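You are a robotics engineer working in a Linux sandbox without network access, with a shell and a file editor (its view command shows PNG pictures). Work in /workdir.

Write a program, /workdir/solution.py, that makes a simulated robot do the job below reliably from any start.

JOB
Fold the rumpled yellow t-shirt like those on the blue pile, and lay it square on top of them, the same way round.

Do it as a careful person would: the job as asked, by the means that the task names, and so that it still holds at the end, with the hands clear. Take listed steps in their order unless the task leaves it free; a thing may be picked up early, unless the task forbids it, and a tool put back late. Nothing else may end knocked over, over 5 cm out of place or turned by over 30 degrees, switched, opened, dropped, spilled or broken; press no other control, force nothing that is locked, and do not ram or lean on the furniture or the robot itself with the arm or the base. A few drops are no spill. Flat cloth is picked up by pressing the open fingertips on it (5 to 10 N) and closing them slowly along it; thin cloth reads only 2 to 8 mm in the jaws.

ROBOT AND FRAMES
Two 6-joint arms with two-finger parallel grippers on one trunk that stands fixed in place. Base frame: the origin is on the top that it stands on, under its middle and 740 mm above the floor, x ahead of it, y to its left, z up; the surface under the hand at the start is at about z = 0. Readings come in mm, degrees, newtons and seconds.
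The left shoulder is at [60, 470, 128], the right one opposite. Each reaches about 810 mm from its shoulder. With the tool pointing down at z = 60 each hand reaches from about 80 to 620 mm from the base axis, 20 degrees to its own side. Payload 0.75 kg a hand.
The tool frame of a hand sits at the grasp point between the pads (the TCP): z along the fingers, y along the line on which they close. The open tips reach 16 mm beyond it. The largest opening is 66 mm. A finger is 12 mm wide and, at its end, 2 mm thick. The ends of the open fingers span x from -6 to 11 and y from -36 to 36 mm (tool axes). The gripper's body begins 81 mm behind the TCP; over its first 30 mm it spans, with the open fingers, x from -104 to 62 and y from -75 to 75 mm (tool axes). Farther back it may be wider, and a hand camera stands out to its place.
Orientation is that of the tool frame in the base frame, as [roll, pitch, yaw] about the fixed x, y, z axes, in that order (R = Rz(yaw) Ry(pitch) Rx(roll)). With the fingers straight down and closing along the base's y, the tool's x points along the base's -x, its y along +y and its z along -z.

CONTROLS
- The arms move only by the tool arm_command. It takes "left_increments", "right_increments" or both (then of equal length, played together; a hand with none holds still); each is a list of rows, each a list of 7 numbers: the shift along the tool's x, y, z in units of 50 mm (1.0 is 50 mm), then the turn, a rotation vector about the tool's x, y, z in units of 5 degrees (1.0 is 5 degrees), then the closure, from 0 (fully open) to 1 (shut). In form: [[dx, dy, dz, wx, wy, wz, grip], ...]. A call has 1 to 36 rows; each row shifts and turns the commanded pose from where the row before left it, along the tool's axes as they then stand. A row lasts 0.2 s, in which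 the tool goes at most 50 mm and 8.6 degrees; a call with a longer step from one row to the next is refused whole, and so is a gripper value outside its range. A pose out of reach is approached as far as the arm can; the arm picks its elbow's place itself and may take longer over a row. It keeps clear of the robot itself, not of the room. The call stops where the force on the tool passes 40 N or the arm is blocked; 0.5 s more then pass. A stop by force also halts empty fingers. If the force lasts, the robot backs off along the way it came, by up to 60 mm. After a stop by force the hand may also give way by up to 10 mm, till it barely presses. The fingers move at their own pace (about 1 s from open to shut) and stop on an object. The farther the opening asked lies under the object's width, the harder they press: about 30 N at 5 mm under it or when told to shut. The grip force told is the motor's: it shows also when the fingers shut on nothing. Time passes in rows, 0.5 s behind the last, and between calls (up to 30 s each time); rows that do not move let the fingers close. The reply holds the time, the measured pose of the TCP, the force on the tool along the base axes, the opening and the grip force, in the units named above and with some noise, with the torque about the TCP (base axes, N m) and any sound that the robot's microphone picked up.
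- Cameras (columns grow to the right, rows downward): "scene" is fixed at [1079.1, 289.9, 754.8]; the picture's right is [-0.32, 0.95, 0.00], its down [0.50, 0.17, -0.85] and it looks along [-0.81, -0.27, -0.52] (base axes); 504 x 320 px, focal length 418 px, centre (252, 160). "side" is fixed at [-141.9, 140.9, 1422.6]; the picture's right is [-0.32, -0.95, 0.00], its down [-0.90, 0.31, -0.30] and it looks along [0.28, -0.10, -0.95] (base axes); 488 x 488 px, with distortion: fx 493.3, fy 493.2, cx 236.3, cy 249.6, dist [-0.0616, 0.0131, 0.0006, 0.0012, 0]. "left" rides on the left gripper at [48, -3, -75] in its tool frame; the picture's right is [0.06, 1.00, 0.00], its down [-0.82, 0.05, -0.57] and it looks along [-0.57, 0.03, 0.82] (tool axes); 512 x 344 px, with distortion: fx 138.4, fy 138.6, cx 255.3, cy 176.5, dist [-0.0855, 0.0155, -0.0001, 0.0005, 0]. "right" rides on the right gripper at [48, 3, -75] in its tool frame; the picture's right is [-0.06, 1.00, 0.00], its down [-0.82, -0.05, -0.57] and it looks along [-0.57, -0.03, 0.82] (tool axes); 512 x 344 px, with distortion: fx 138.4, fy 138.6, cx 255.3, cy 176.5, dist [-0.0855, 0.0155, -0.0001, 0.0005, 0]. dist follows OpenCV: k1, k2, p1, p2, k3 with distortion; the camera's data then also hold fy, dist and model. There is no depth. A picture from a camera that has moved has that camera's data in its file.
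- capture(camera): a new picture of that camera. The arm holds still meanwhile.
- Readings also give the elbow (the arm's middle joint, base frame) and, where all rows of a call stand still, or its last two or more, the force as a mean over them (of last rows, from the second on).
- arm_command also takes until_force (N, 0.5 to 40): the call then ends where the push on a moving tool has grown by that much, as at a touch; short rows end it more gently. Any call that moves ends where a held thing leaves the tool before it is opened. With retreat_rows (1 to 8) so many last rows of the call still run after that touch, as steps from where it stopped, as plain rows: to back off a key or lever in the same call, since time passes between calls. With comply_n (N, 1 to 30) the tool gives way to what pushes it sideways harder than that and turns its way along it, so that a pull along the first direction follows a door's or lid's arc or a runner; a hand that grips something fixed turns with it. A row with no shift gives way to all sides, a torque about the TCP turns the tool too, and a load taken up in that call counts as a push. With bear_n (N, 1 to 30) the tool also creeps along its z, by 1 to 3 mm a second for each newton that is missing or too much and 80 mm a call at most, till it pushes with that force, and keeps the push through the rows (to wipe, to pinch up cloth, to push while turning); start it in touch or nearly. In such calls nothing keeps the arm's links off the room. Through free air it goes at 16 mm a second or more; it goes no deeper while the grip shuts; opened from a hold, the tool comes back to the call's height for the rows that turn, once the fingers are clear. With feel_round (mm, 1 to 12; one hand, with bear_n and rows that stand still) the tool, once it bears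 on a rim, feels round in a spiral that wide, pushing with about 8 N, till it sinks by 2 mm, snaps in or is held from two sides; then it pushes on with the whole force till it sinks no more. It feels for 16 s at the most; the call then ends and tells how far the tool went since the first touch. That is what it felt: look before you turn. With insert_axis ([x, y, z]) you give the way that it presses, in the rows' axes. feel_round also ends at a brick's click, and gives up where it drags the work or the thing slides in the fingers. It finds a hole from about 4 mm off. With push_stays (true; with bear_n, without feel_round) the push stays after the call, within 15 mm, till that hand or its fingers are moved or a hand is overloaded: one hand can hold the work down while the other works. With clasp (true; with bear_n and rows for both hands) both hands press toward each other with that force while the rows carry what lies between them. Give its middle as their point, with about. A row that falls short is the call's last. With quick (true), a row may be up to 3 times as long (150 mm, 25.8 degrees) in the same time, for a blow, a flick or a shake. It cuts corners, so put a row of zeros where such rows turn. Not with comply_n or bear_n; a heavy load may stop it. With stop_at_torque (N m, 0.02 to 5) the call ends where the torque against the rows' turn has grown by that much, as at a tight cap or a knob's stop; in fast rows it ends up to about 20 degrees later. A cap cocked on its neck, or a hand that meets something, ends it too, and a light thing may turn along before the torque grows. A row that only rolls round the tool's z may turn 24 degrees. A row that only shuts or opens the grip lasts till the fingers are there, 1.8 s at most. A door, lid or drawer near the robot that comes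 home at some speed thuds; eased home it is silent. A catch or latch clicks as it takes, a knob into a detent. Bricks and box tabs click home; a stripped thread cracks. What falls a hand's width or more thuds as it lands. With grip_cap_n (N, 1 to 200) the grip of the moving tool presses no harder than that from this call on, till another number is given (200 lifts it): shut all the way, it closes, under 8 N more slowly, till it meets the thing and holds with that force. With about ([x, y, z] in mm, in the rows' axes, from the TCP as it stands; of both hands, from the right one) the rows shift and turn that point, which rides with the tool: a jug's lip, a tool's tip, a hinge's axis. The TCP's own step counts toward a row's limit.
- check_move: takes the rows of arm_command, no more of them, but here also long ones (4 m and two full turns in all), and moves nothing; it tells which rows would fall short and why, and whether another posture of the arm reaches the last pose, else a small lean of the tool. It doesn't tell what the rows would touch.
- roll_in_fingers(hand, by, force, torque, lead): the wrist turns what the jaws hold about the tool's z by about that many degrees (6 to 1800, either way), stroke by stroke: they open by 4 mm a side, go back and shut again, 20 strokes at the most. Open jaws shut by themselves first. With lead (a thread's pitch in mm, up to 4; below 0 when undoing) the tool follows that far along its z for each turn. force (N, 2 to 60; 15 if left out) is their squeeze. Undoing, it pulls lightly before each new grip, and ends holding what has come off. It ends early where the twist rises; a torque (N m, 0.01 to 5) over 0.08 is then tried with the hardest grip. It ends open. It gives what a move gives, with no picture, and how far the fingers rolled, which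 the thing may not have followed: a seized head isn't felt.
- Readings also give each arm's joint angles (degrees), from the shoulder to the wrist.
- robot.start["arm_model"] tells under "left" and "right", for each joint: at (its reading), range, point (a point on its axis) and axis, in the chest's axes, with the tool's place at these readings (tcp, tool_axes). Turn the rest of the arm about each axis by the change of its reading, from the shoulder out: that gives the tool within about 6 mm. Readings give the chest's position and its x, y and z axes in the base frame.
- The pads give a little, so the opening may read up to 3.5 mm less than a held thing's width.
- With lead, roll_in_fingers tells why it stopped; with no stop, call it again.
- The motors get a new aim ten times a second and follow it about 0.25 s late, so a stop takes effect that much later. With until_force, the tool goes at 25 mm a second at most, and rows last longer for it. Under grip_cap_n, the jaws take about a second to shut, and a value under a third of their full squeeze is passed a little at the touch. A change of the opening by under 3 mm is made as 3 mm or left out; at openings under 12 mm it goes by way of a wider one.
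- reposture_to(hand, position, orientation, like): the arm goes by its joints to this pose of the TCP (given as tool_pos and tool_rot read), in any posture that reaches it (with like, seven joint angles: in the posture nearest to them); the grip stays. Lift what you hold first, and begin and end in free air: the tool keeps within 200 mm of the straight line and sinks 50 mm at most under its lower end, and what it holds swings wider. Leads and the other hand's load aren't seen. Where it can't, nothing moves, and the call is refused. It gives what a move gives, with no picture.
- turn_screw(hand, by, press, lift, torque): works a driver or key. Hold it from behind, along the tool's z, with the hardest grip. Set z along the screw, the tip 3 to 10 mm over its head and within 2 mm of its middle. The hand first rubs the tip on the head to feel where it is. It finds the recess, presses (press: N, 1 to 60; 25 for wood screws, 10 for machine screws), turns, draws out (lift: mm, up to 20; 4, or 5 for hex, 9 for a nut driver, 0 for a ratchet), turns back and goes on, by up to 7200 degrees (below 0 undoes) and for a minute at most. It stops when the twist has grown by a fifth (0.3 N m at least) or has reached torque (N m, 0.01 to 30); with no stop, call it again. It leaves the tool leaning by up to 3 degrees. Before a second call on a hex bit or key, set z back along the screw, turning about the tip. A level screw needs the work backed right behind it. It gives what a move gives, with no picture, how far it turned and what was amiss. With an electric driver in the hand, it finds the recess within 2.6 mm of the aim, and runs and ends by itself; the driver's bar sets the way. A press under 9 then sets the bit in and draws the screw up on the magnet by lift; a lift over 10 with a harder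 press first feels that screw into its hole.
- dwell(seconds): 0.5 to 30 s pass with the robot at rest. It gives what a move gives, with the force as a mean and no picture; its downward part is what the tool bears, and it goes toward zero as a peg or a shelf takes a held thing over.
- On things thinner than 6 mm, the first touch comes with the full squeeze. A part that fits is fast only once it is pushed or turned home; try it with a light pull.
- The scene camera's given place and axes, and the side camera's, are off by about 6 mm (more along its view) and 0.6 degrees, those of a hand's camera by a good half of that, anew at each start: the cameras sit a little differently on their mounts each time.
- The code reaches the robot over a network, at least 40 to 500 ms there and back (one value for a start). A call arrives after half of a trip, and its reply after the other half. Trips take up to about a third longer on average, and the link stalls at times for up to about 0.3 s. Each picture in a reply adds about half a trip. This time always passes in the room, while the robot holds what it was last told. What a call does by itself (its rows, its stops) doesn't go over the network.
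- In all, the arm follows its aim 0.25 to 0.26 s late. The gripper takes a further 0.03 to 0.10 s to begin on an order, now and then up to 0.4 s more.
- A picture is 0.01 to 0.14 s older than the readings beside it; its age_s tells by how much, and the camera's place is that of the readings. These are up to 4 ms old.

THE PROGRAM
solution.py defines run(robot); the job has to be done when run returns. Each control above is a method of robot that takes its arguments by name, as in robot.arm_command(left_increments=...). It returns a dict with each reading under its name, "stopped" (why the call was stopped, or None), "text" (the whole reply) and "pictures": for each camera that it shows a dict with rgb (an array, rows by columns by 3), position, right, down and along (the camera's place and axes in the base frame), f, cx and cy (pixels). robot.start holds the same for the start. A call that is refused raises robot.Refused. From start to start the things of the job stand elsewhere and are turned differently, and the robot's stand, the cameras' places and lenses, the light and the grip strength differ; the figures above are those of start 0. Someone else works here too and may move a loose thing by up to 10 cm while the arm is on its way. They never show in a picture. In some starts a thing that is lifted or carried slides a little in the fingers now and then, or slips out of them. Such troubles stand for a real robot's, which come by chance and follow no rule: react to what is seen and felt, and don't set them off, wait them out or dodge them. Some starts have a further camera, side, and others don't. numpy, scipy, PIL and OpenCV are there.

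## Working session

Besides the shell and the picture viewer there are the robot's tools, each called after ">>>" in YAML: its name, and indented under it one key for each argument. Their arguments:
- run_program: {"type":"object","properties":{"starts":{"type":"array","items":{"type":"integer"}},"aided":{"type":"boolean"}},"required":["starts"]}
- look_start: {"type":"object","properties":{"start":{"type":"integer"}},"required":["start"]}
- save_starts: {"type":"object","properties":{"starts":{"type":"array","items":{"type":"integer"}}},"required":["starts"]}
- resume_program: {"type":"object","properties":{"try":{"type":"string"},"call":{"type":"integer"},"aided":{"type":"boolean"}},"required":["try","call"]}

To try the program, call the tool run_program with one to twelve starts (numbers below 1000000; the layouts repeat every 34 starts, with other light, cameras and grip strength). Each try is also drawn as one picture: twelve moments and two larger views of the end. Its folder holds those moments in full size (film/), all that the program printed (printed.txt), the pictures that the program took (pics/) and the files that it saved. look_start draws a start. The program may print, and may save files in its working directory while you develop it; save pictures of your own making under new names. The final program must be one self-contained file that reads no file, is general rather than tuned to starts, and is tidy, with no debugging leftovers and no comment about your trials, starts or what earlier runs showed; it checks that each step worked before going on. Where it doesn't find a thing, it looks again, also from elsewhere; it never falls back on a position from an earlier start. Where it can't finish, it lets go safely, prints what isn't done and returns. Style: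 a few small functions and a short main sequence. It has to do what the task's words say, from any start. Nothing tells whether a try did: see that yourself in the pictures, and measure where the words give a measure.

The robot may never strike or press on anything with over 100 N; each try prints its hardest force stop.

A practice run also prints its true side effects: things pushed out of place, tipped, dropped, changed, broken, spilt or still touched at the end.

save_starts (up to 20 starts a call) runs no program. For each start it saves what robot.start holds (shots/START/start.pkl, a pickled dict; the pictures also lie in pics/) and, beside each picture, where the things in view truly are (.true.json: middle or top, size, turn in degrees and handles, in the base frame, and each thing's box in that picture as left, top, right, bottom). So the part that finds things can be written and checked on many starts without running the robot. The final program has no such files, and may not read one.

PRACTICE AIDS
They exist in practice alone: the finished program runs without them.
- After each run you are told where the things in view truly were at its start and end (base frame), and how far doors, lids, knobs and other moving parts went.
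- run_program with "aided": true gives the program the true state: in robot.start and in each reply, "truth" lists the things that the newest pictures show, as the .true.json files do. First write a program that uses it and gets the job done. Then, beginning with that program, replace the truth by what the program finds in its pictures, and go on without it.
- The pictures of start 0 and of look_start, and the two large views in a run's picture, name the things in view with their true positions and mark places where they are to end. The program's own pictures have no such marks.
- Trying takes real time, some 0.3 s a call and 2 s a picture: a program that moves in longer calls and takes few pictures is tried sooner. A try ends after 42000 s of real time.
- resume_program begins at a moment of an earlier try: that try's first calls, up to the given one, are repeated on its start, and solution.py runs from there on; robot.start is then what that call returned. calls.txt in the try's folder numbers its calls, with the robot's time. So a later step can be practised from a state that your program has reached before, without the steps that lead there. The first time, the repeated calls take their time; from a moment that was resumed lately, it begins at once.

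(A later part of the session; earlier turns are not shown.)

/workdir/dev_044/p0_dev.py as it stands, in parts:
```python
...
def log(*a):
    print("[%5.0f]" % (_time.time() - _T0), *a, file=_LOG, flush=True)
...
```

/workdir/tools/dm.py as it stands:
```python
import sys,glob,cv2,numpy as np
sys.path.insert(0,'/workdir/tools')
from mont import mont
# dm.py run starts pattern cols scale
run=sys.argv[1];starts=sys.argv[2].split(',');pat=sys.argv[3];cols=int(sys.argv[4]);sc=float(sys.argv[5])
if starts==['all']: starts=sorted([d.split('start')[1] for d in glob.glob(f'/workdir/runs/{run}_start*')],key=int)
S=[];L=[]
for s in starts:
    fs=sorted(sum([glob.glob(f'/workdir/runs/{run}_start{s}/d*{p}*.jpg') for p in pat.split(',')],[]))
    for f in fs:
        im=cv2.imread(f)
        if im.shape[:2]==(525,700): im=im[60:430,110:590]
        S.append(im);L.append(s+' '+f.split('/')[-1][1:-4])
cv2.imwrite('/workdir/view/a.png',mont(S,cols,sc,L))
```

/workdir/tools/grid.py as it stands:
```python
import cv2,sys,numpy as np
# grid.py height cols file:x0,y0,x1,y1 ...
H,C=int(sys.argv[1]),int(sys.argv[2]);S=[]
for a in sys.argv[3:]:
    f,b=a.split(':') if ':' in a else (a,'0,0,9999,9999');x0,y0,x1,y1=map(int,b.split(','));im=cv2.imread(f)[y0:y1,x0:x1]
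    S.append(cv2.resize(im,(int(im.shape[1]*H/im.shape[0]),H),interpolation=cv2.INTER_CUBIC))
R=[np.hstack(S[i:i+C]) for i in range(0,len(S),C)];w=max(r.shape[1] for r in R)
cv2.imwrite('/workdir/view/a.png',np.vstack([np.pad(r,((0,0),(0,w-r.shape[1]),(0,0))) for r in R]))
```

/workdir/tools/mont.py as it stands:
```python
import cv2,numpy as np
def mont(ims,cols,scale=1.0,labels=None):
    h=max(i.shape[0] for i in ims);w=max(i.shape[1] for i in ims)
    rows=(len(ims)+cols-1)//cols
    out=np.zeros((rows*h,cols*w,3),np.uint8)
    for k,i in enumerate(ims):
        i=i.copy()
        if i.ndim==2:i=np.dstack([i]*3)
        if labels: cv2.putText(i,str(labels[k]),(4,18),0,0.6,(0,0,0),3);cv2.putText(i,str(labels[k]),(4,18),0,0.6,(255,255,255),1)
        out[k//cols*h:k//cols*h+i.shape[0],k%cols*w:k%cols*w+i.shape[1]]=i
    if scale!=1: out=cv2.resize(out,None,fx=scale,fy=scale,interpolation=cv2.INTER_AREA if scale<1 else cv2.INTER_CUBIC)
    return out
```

View /workdir/view/a.png

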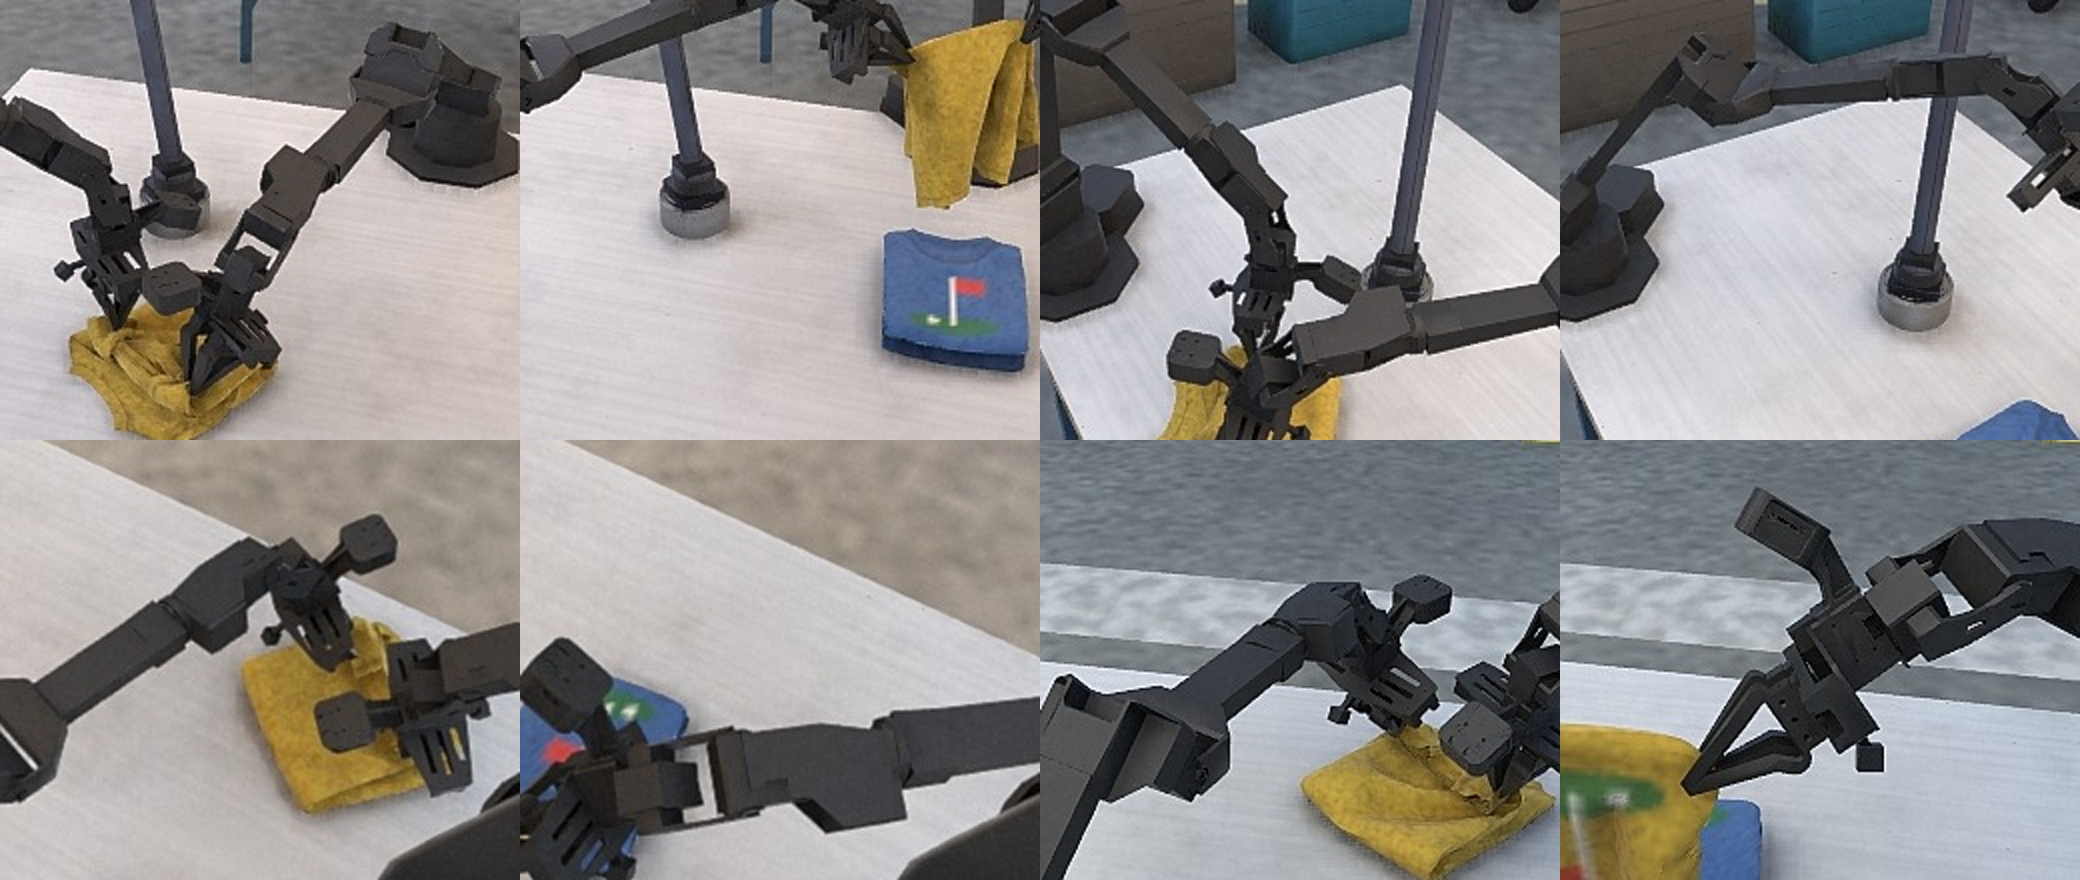

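```bash
cd /workdir && python - <<'E'
import cv2,glob,numpy as np
S=[]
for s in (7,17,4,8,0,55):
    f=sorted(glob.glob(f'/workdir/runs/043_start{s}/d*hang*.jpg'))[-1]
    im=cv2.imread(f); b,g,r=[im[...,k].astype(float) for k in range(3)]
    m=(r>1.6*b)&(g>1.4*b)&(r>90); ys,xs=np.nonzero(m); cy,cx=int(np.median(ys)),int(np.median(xs))
    im=np.pad(im,((120,120),(120,120),(0,0)))
    S.append(cv2.resize(im[cy+20:cy+220,cx+20:cx+220],None,fx=2.6,fy=2.6,interpolation=cv2.INTER_CUBIC))
cv2.imwrite('/workdir/view/a.png',np.vstack([np.hstack(S[i:i+3]) for i in (0,3)]))
E
python tools/dm.py 043 7,17,4,8,0,55 packet,laid 6 1.0 2>/dev/null; cp view/a.png view/b.png
python - <<'E'
import cv2,glob,numpy as np
S=[]
for s in (7,17,4,8,0,55):
    f=sorted(glob.glob(f'/workdir/runs/043_start{s}/d*hang*.jpg'))[-1]
    im=cv2.imread(f); b,g,r=[im[...,k].astype(float) for k in range(3)]
    m=(r>1.6*b)&(g>1.4*b)&(r>90); ys,xs=np.nonzero(m); cy,cx=int(np.median(ys)),int(np.median(xs))
    im=np.pad(im,((120,120),(120,120),(0,0)))
    S.append(cv2.resize(im[cy+20:cy+220,cx+20:cx+220],None,fx=2.6,fy=2.6,interpolation=cv2.INTER_CUBIC))
cv2.imwrite('/workdir/view/a.png',np.vstack([np.hstack(S[i:i+3]) for i in (0,3)]))
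E
```

```text
(no output)
```

View /workdir/view/a.png

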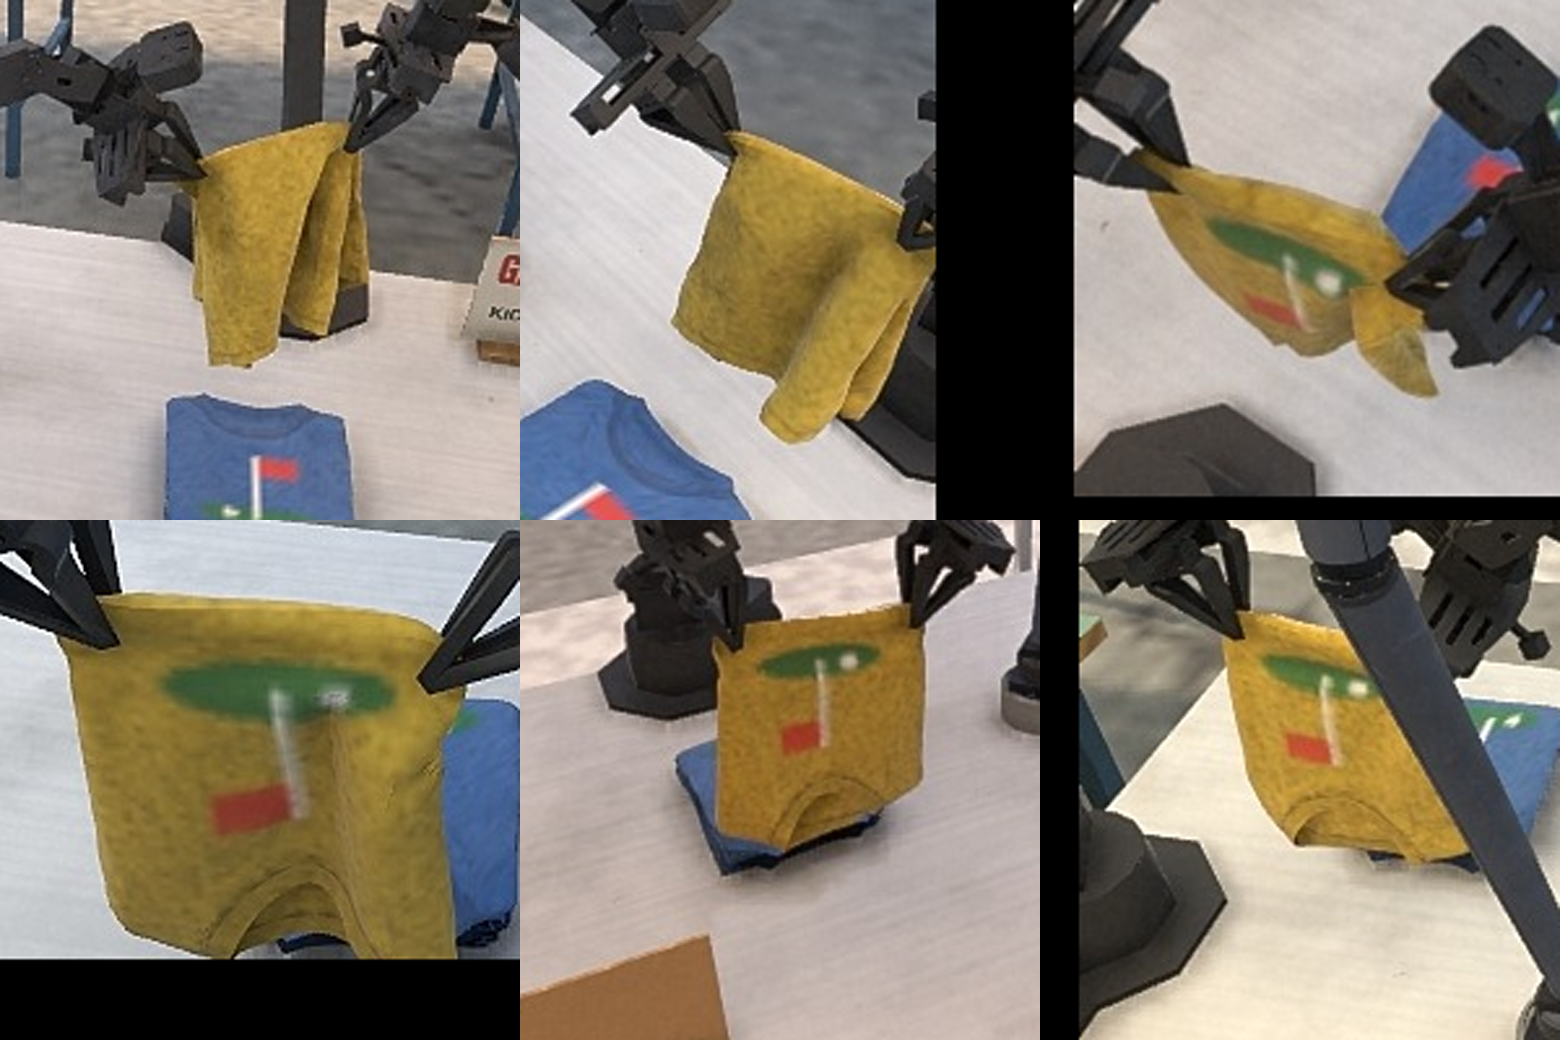

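View /workdir/view/b.png

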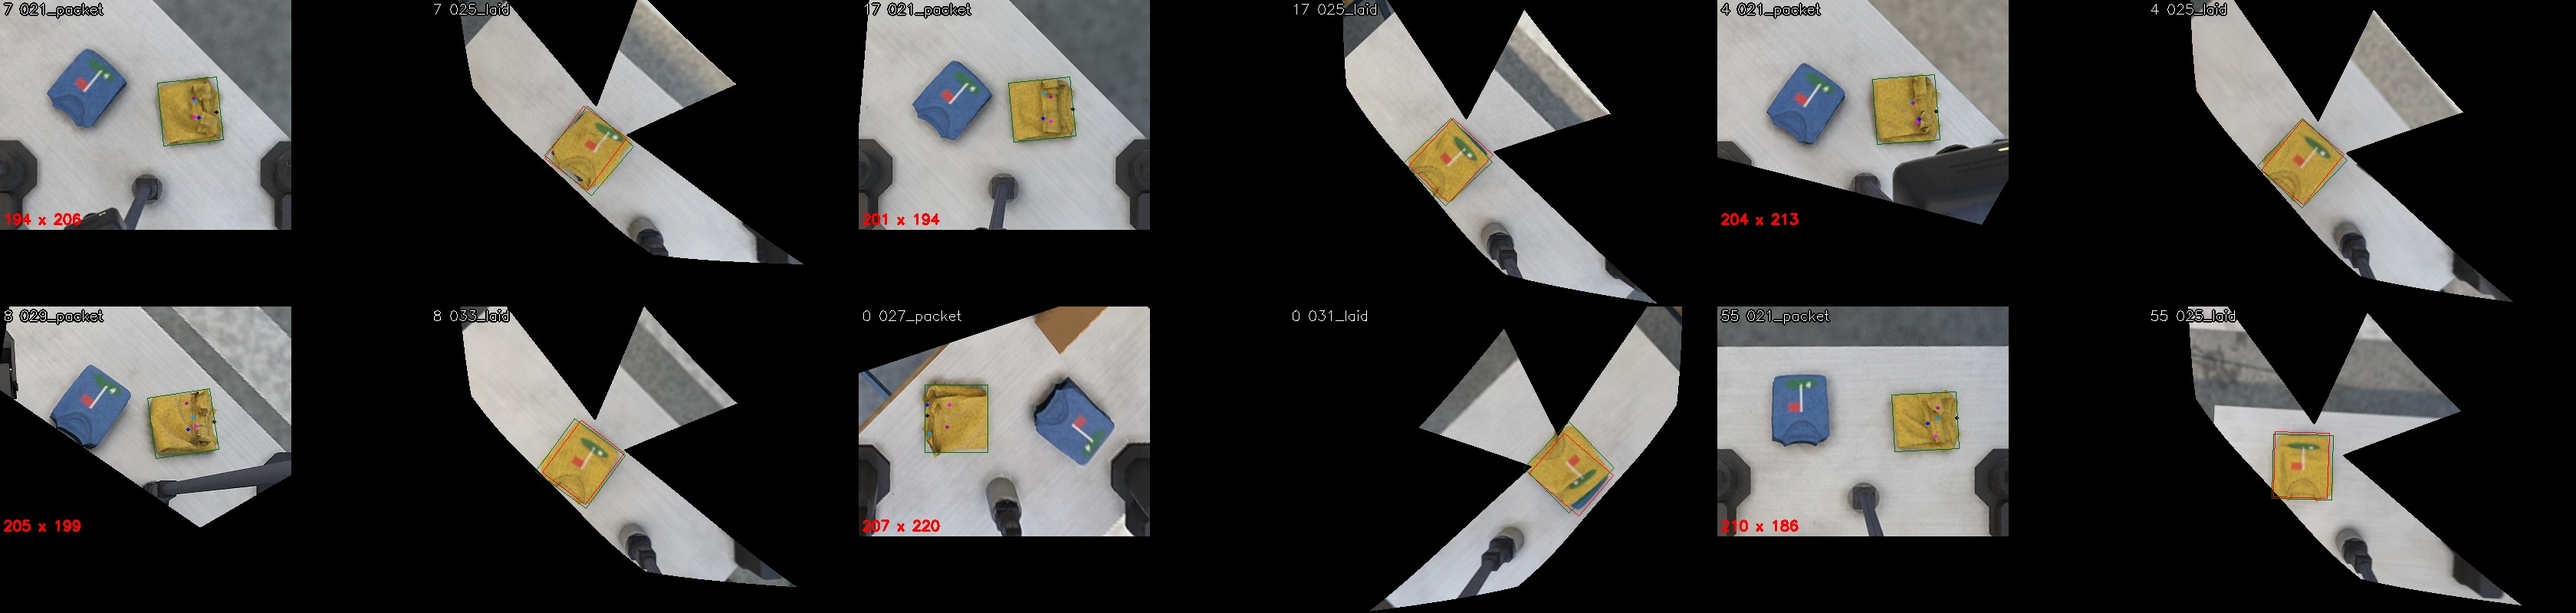

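```bash
cd /workdir && python - <<'E'
import re,glob,numpy as np
rows=[]
for d in sorted(glob.glob('runs/04[34]_start*')):
    L=open(d+'/log.txt').read().split('\n'); s=int(d.split('start')[1])
    for i,l in enumerate(L):
        if 'closed {' in l:
            for m in re.finditer(r'\| ([lr]) \[(.*?)\] e\[(.*?)\] w(\S+) F\[(.*?)\]',L[i-1]):
                p=np.array(eval(m[2])); F=np.array(eval(m[5])); w=float(m[4])
                r=np.hypot(p[0]-60,p[1]-(470 if m[1]=='l' else -470))
                if p[2]<42 and w<6: rows.append((s,m[1]=='l',r,p[2],F[2]))
R=np.array(rows,float)
for s in np.unique(R[:,0]):
    out=[]
    for h in (1,0):
        q=R[(R[:,0]==s)&(R[:,1]==h)]
        A=np.c_[np.ones(len(q)),(q[:,2]-450)/100]; c=np.linalg.lstsq(A,q[:,3],rcond=None)[0]
        out.append("n%2d z450 %5.1f slope %4.1f sd %.1f"%(len(q),c[0],c[1],np.std(q[:,3]-A@c)))
    print(int(s),' | '.join(out))
E
for s in 7 17 4 8 0 55; do grep -A2 straddled runs/043_start$s/log.txt | tail -2 | cut -c9-120; done
```

```text
0 n13 z450  19.1 slope  2.6 sd 1.7 | n12 z450  19.5 slope  0.3 sd 1.0
1 n14 z450  22.1 slope  1.0 sd 3.4 | n13 z450  19.7 slope  0.4 sd 1.0
2 n18 z450  18.5 slope -0.3 sd 1.9 | n17 z450  17.5 slope -0.2 sd 0.8
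3 n 8 z450  17.4 slope  2.2 sd 1.3 | n 9 z450  19.9 slope -0.1 sd 1.5
4 n10 z450  16.4 slope -0.8 sd 0.8 | n10 z450  17.6 slope  2.0 sd 1.5
7 n10 z450  20.8 slope  0.1 sd 0.9 | n10 z450  15.8 slope  2.1 sd 1.8
8 n12 z450  17.4 slope -0.1 sd 0.8 | n12 z450  17.8 slope -0.1 sd 0.4
12 n12 z450  20.8 slope  2.5 sd 2.0 | n11 z450  18.8 slope -0.2 sd 1.2
13 n16 z450  19.0 slope  1.2 sd 1.4 | n19 z450  18.0 slope -0.3 sd 0.8
17 n10 z450  18.3 slope -0.1 sd 0.9 | n10 z450  19.1 slope  0.8 sd 0.5
55 n12 z450  17.0 slope -0.8 sd 0.6 | n13 z450  18.6 slope  0.5 sd 0.7
196 n17 z450  21.0 slope  1.6 sd 1.0 | n13 z450  17.4 slope -0.5 sd 0.8
t=262.5 | l [322, -128, 267] e[-10, -6, -28] w6.4 F[5, -10, 3] | r [196, -149, 290] e[0, -1, -10] w6.1 F[0, -4, 
t=267.8 | l [240, 337, 309] e[-1, 0, 9] w6.2 F[2, -5, 2] | r [161, 214, 283] e[6, -1, -10] w6.0 F[0, -6, -1]  
t=210.7 | l [324, -113, 272] e[-8, -6, -24] w7.0 F[6, -10, 5] | r [179, -136, 293] e[0, -2, -7] w5.9 F[-1, -4, -
t=215.5 | l [215, 334, 308] e[-3, 3, 7] w7.0 F[1, -4, 3] | r [121, 204, 288] e[10, -1, -7] w5.1 F[1, 0, 1]  
t=237.4 | l [320, -119, 280] e[-6, -6, -16] w7.7 F[7, -13, 6] | r [195, -136, 286] e[1, -2, -14] w6.8 F[0, -4, -
t=242.4 | l [196, 344, 310] e[1, 1, 9] w7.7 F[2, -4, 3] | r [112, 228, 285] e[4, 1, -8] w6.8 F[2, 4, 2]  
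t=311.8 | l [323, -99, 276] e[-6, -6, -20] w7.0 F[1, -1, -2] | r [181, -127, 292] e[0, -2, -8] w7.0 F[0, -6, -5]
t=316.8 | l [212, 353, 311] e[-1, 0, 11] w7.0 F[2, -4, 2] | r [126, 221, 283] e[6, 1, -10] w6.5 F[2, 4, 3]  
t=239.9 | l [330, 137, 288] e[-5, -6, -12] w6.5 F[0, 0, -3] | r [177, 140, 272] e[3, 8, -25] w6.0 F[1, 9, 2]  
t=245.4 | l [290, -47, 299] e[-1, 2, 0] w6.2 F[-2, 8, -5] | r [405, -156, 310] e[-8, 3, 10] w5.7 F[-8, -3, -6]  
t=234.0 | l [316, -192, 263] e[-5, -6, -29] w5.8 F[6, -10, 1] | r [179, -209, 292] e[1, -2, -9] w5.8 F[-1, -4, -
t=240.2 | l [127, 280, 310] e[-1, 4, 10] w5.8 F[2, -3, 3] | r [123, 124, 291] e[0, 0, -7] w5.4 F[0, -2, 0]  
```

```bash
cd /workdir && tail -32 runs/044_start0/log.txt | cut -c1-200; ls runs/044_start1/pics | tail -30 | grep png; python tools/dm.py 044 0,1,13,196 state 7 0.75
```

```text
[ 3015] t=277.4 | r [342, -281, 26] e[0, 12, 3] w66.0 F[-4, 7, 10]  
[ 3017] t=279.4 | r [321, -288, 138] e[2, -15, -10] w66.0 F[1, 0, -2]  
[ 3020] t=283.6 | l [260, 480, 265] e[0, 0, -1] w66.0 F[0, 1, 0] | r [458, -370, 302] e[2, -7, -4] w66.0 F[-8, -1, -5]  
[ 3021] pile [ 423. -360.] 50 [425.0, -355.0, 31.0] -40.0 [426.0, -349.0, -41.0]
[ 3021] TROUBLE the pile could not be slid into place
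[ 3021] plan [ 237.5 -162.5] 90 210
[ 3023] t=285.8 | l [259, 480, 265] e[-1, 0, -1] w66.0 F[1, 1, -2] | r [267, -484, 268] e[7, -4, 2] w66.0 F[3, 1, 3]  
[ 3023] print 0
[ 3023] state side  0 40
[ 3023] truth [[272.0, 148.0, 40.0], [230.0, 219.0, 21.0], [314.0, 187.0, 12.0], [166.0, 167.0, 18.0]] [258.0, 262.0, 2.0] 0.25 57.0
[ 3023] saved 23 state
[ 3025] t=288.4 | l [261, 116, 315] e[2, -1, -1] w66.0 F[-4, 5, -5] | r [261, -484, 266] e[1, -4, 0] w66.0 F[3, -2, 3]  
[ 3026] t=290.0 | l [260, 124, 154] e[0, -1, -1] w66.0 F[1, -4, 1] | r [260, -481, 266] e[0, -1, 0] w66.0 F[2, -2, 2]  
[ 3031] t=291.7 | l [261, 124, 51] e[1, -1, 4] w66.0 F[0, -1, 2]  
[ 3057] t=294.3 | l [261, 125, 48] e[1, 0, 1] w0.0 F[-1, 0, 2]  
[ 3057] closed {'left': 0.0}
[ 3078] t=296.5 | l [259, 128, 163] e[-1, 3, -14] w66.0 F[0, 0, -3]  
[ 3083] t=297.8 | l [274, 102, 318] e[0, 1, 2] w66.0 F[-3, 6, -4] | r [260, -480, 266] e[0, 0, 0] w66.0 F[4, -2, 2]  
[ 3085] t=299.6 | l [261, 122, 137] e[1, -3, 7] w66.0 F[2, -3, 1] | r [260, -480, 266] e[0, 0, 0] w66.0 F[3, -2, 2]  
[ 3094] t=301.5 | l [260, 123, 29] e[0, -2, 7] w66.0 F[0, -1, 5]  
[ 3141] t=304.0 | l [262, 124, 26] e[2, -1, 4] w6.8 F[0, -1, 9]  
[ 3141] closed {'left': 6.8}
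[ 3142] plan [262.5 -25. ] 90 64
[ 3202] t=307.7 | l [256, -18, 483] e[-1, -6, -15] w6.5 F[3, -7, 6] | r [260, -480, 266] e[0, 0, 0] w66.0 F[3, -2, 3]  
[ 3254] t=311.5 | l [261, 379, 160] e[-1, 4, 11] w6.5 F[4, -2, 1]  
[ 3269] t=312.5 | l [262, 378, 113] e[0, 3, 7] w6.5 F[1, 0, 2]  
[ 3283] t=313.9 | l [259, 378, 228] e[-3, 3, -8] w65.8 F[0, 1, -2]  
[ 3298] t=315.9 | l [245, 91, 316] e[0, 0, 0] w65.8 F[-2, 4, -4]  
[ 3299] TROUBLE the shirt's end was not seen
[ 3300] t=318.4 | l [259, 477, 272] e[-1, -3, 6] w65.8 F[0, 0, 2] | r [260, -479, 266] e[0, 1, 0] w66.0 F[2, -2, 3]  
[ 3301] saved 24 end
[ 3301] truth [[338.0, 321.0, -739.0], [257.0, 412.0, -738.0], [285.0, 584.0, -730.0], [239.0, 483.0, -726.0]] [278.0, 417.0, -674.0] 0.26 -672.0
148_right.png
150_right.png
152_right.png
163_right.png
165_right.png
168_side.png
170_left.png
180_left.png
182_left.png
184_left.png
191_right.png
193_right.png
195_right.png
203_side.png
205_scene.png
```

View /workdir/view/a.png

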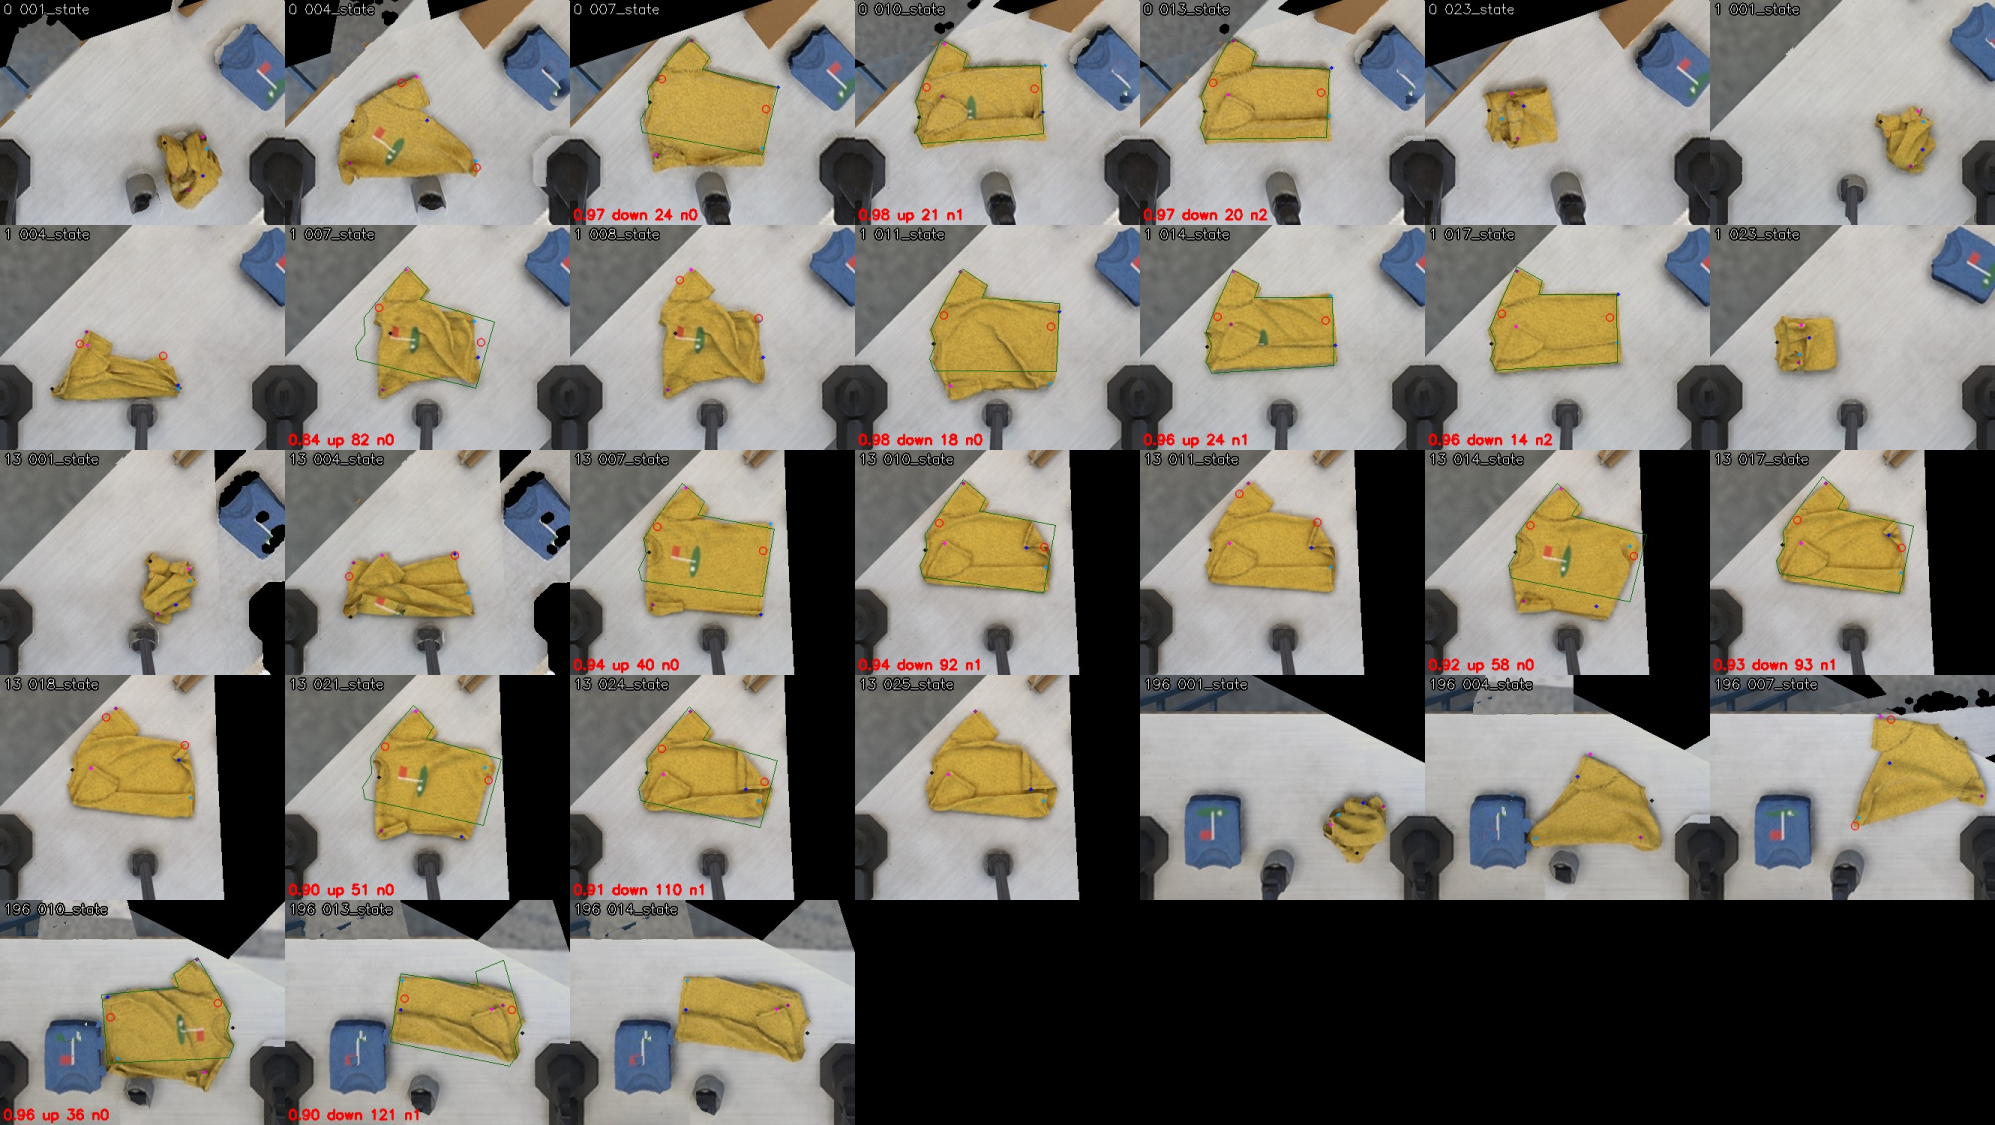

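```bash
cd /workdir && ls runs/043_start13/*.jpg | head -30 | xargs -n1 basename | tr '\n' ' '; awk '/state 0.941/{f=1} f' runs/044_start13/log.txt | grep -v saved | cut -c9-200 | head -22;  awk '/state 0.968/{f=1} f' runs/044_start0/log.txt | grep -v saved | cut -c9-200 | head -18; R=runs/043_start13; python tools/grid.py 480 3 runs/044_start13/d010_state.jpg:200,70,320,200 runs/044_start13/d017_state.jpg:200,70,320,200 runs/044_start13/d024_state.jpg:200,70,320,200 $(ls $R/*hang.jpg | head -4) $(ls runs/043_start0/*hang.jpg | sed -n 2,3p)
```

```text
d001_state.jpg d002_sight.jpg d003_sight.jpg d004_hang.jpg d005_state.jpg d006_sight.jpg d007_sight.jpg d008_hang.jpg d009_state.jpg d010_sight.jpg d011_sight.jpg d012_hang.jpg d013_state.jpg d014_sight.jpg d015_sight.jpg d016_hang.jpg d017_state.jpg d018_sight.jpg d019_sight.jpg d020_hang.jpg d021_state.jpg d022_sight.jpg d023_sight.jpg d024_hang.jpg d025_state.jpg d026_sight.jpg d027_sight.jpg d028_sight.jpg d029_sight.jpg d030_sight.jpg state 0.941 up 40 0 [ 207. -177.] 80.0
truth [[78.0, -161.0, 9.0], [380.0, -193.0, 2.0], [499.0, 90.0, 7.0], [110.0, 201.0, 18.0]] [284.0, 212.0, 2.0] 0.9 27.0
t=112.8 | l [363, 174, 120] e[-4, 4, -1] w66.1 F[-5, 5, -2] | r [292, -147, 124] e[-2, -5, 3] w64.1 F[-4, -6, -2]  
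truth [[78.0, -161.0, 9.0], [380.0, -193.0, 2.0], [499.0, 90.0, 7.0], [110.0, 201.0, 18.0]] [284.0, 212.0, 2.0] 0.9 27.0
truth [[78.0, -161.0, 9.0], [380.0, -193.0, 2.0], [499.0, 90.0, 7.0], [110.0, 201.0, 18.0]] [284.0, 212.0, 2.0] 0.9 27.0
sight {'right': array([ 7.5, -5. ]), 'left': array([ 10. , -22.5])}
t=114.9 | l [380, 160, 24] e[0, -5, 6] w42.5 F[1, -1, 3] | r [300, -160, 24] e[2, 5, 6] w41.6 F[-1, 1, 2]  
t=120.8 | l [382, 162, 19] e[2, -3, 1] w4.1 F[0, -2, 9] | r [300, -161, 18] e[2, 4, 0] w4.0 F[1, 2, 9]  
closed {'right': 4.0, 'left': 4.1}
t=123.9 | l [430, 197, 402] e[2, -6, -12] w3.8 F[-1, 1, -4] | r [412, -148, 406] e[-4, 4, -7] w3.8 F[6, 6, 7]  
t=128.8 | l [180, 212, 42] e[2, 5, 3] w3.8 F[2, -6, -2] | r [169, -138, 43] e[4, -1, 4] w3.8 F[2, 5, 0]  
t=130.2 | l [145, 215, 159] e[-2, 7, -4] w39.8 F[0, 0, -3] | r [140, -139, 150] e[4, -3, -13] w39.8 F[0, 0, -2]  
t=133.4 | l [253, 476, 270] e[-7, -4, 4] w64.4 F[-3, -1, -4] | r [253, -477, 271] e[-7, 3, 5] w65.7 F[-3, 2, -4]  
print 0
state 0.937 down 92 1 [ 220. -166.] 80.0
truth [[301.0, -94.0, 16.0], [234.0, -160.0, 18.0], [314.0, 178.0, 15.0], [514.0, 116.0, 5.0]] [293.0, 242.0, 2.0] 0.71 30.0
state side  2 107
truth [[301.0, -94.0, 16.0], [234.0, -160.0, 18.0], [314.0, 178.0, 15.0], [514.0, 116.0, 5.0]] [293.0, 242.0, 2.0] 0.71 30.0
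t=137.7 | l [464, 116, 120] e[1, -1, 0] w64.4 F[-5, 3, 0] | r [380, -90, 128] e[4, -1, 8] w65.7 F[2, 1, 2]  
truth [[301.0, -94.0, 16.0], [234.0, -160.0, 18.0], [314.0, 178.0, 15.0], [514.0, 116.0, 5.0]] [293.0, 242.0, 2.0] 0.71 30.0
truth [[301.0, -94.0, 16.0], [234.0, -160.0, 18.0], [314.0, 178.0, 15.0], [514.0, 116.0, 5.0]] [293.0, 242.0, 2.0] 0.71 30.0
sight {'right': array([ 0. , -2.5]), 'left': array([  2.5, -20. ])}
state 0.968 down 25 0 [ 181. -182.] 77.0
truth [[336.0, -218.0, 2.0], [132.0, -165.0, 16.0], [109.0, 190.0, 14.0], [490.0, 71.0, 3.0]] [285.0, 209.0, 2.0] 0.87 23.0
t=138.0 | l [357, 153, 122] e[1, 6, 1] w64.0 F[-5, 5, -1] | r [271, -158, 121] e[1, -7, 0] w63.7 F[-3, -4, -1]  
truth [[336.0, -218.0, 2.0], [132.0, -165.0, 16.0], [109.0, 190.0, 14.0], [490.0, 71.0, 3.0]] [285.0, 209.0, 2.0] 0.87 23.0
truth [[336.0, -218.0, 2.0], [132.0, -165.0, 16.0], [109.0, 190.0, 14.0], [490.0, 71.0, 3.0]] [285.0, 209.0, 2.0] 0.87 23.0
sight {'right': array([ 2.5, -7.5]), 'left': array([  2.5, -20. ])}
t=140.2 | l [366, 142, 24] e[3, -2, 6] w42.4 F[1, -1, 2] | r [270, -172, 23] e[2, 4, 5] w42.1 F[-1, 1, 3]  
t=146.2 | l [368, 141, 19] e[5, -3, 1] w3.4 F[2, -1, 8] | r [270, -172, 19] e[3, 4, 1] w4.9 F[0, 2, 9]  
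closed {'right': 4.9, 'left': 3.4}
t=149.3 | l [404, 221, 402] e[-4, -6, -13] w3.4 F[1, -1, -1] | r [426, -112, 396] e[2, 8, -17] w2.6 F[1, 1, -2]  
t=154.2 | l [161, 211, 43] e[4, 1, 4] w3.1 F[1, -1, 1] | r [177, -132, 40] e[3, -6, 0] w2.3 F[1, 6, -2]  
t=155.6 | l [128, 212, 156] e[1, 3, -7] w40.3 F[1, 1, -2] | r [145, -130, 161] e[0, -2, -2] w40.3 F[0, 0, -2]  
t=158.9 | l [252, 480, 268] e[-8, 0, 2] w63.7 F[-3, -1, -4] | r [254, -479, 275] e[-6, 1, 9] w64.0 F[-4, 1, -3]  
t=161.0 | l [382, 263, 346] e[-1, 2, 2] w63.7 F[-4, 2, -4] | r [260, -480, 272] e[0, 0, 6] w64.0 F[1, 1, 1]  
merged 1 [-25.  25.]
print 209
state 0.979 up 22 1 [ 252. -149.] 92.0
truth [[253.0, -150.0, 12.0], [408.0, -157.0, 3.0], [481.0, 177.0, 1.0], [304.0, 185.0, 12.0]] [234.0, 262.0, 2.0] 0.73 28.0
```

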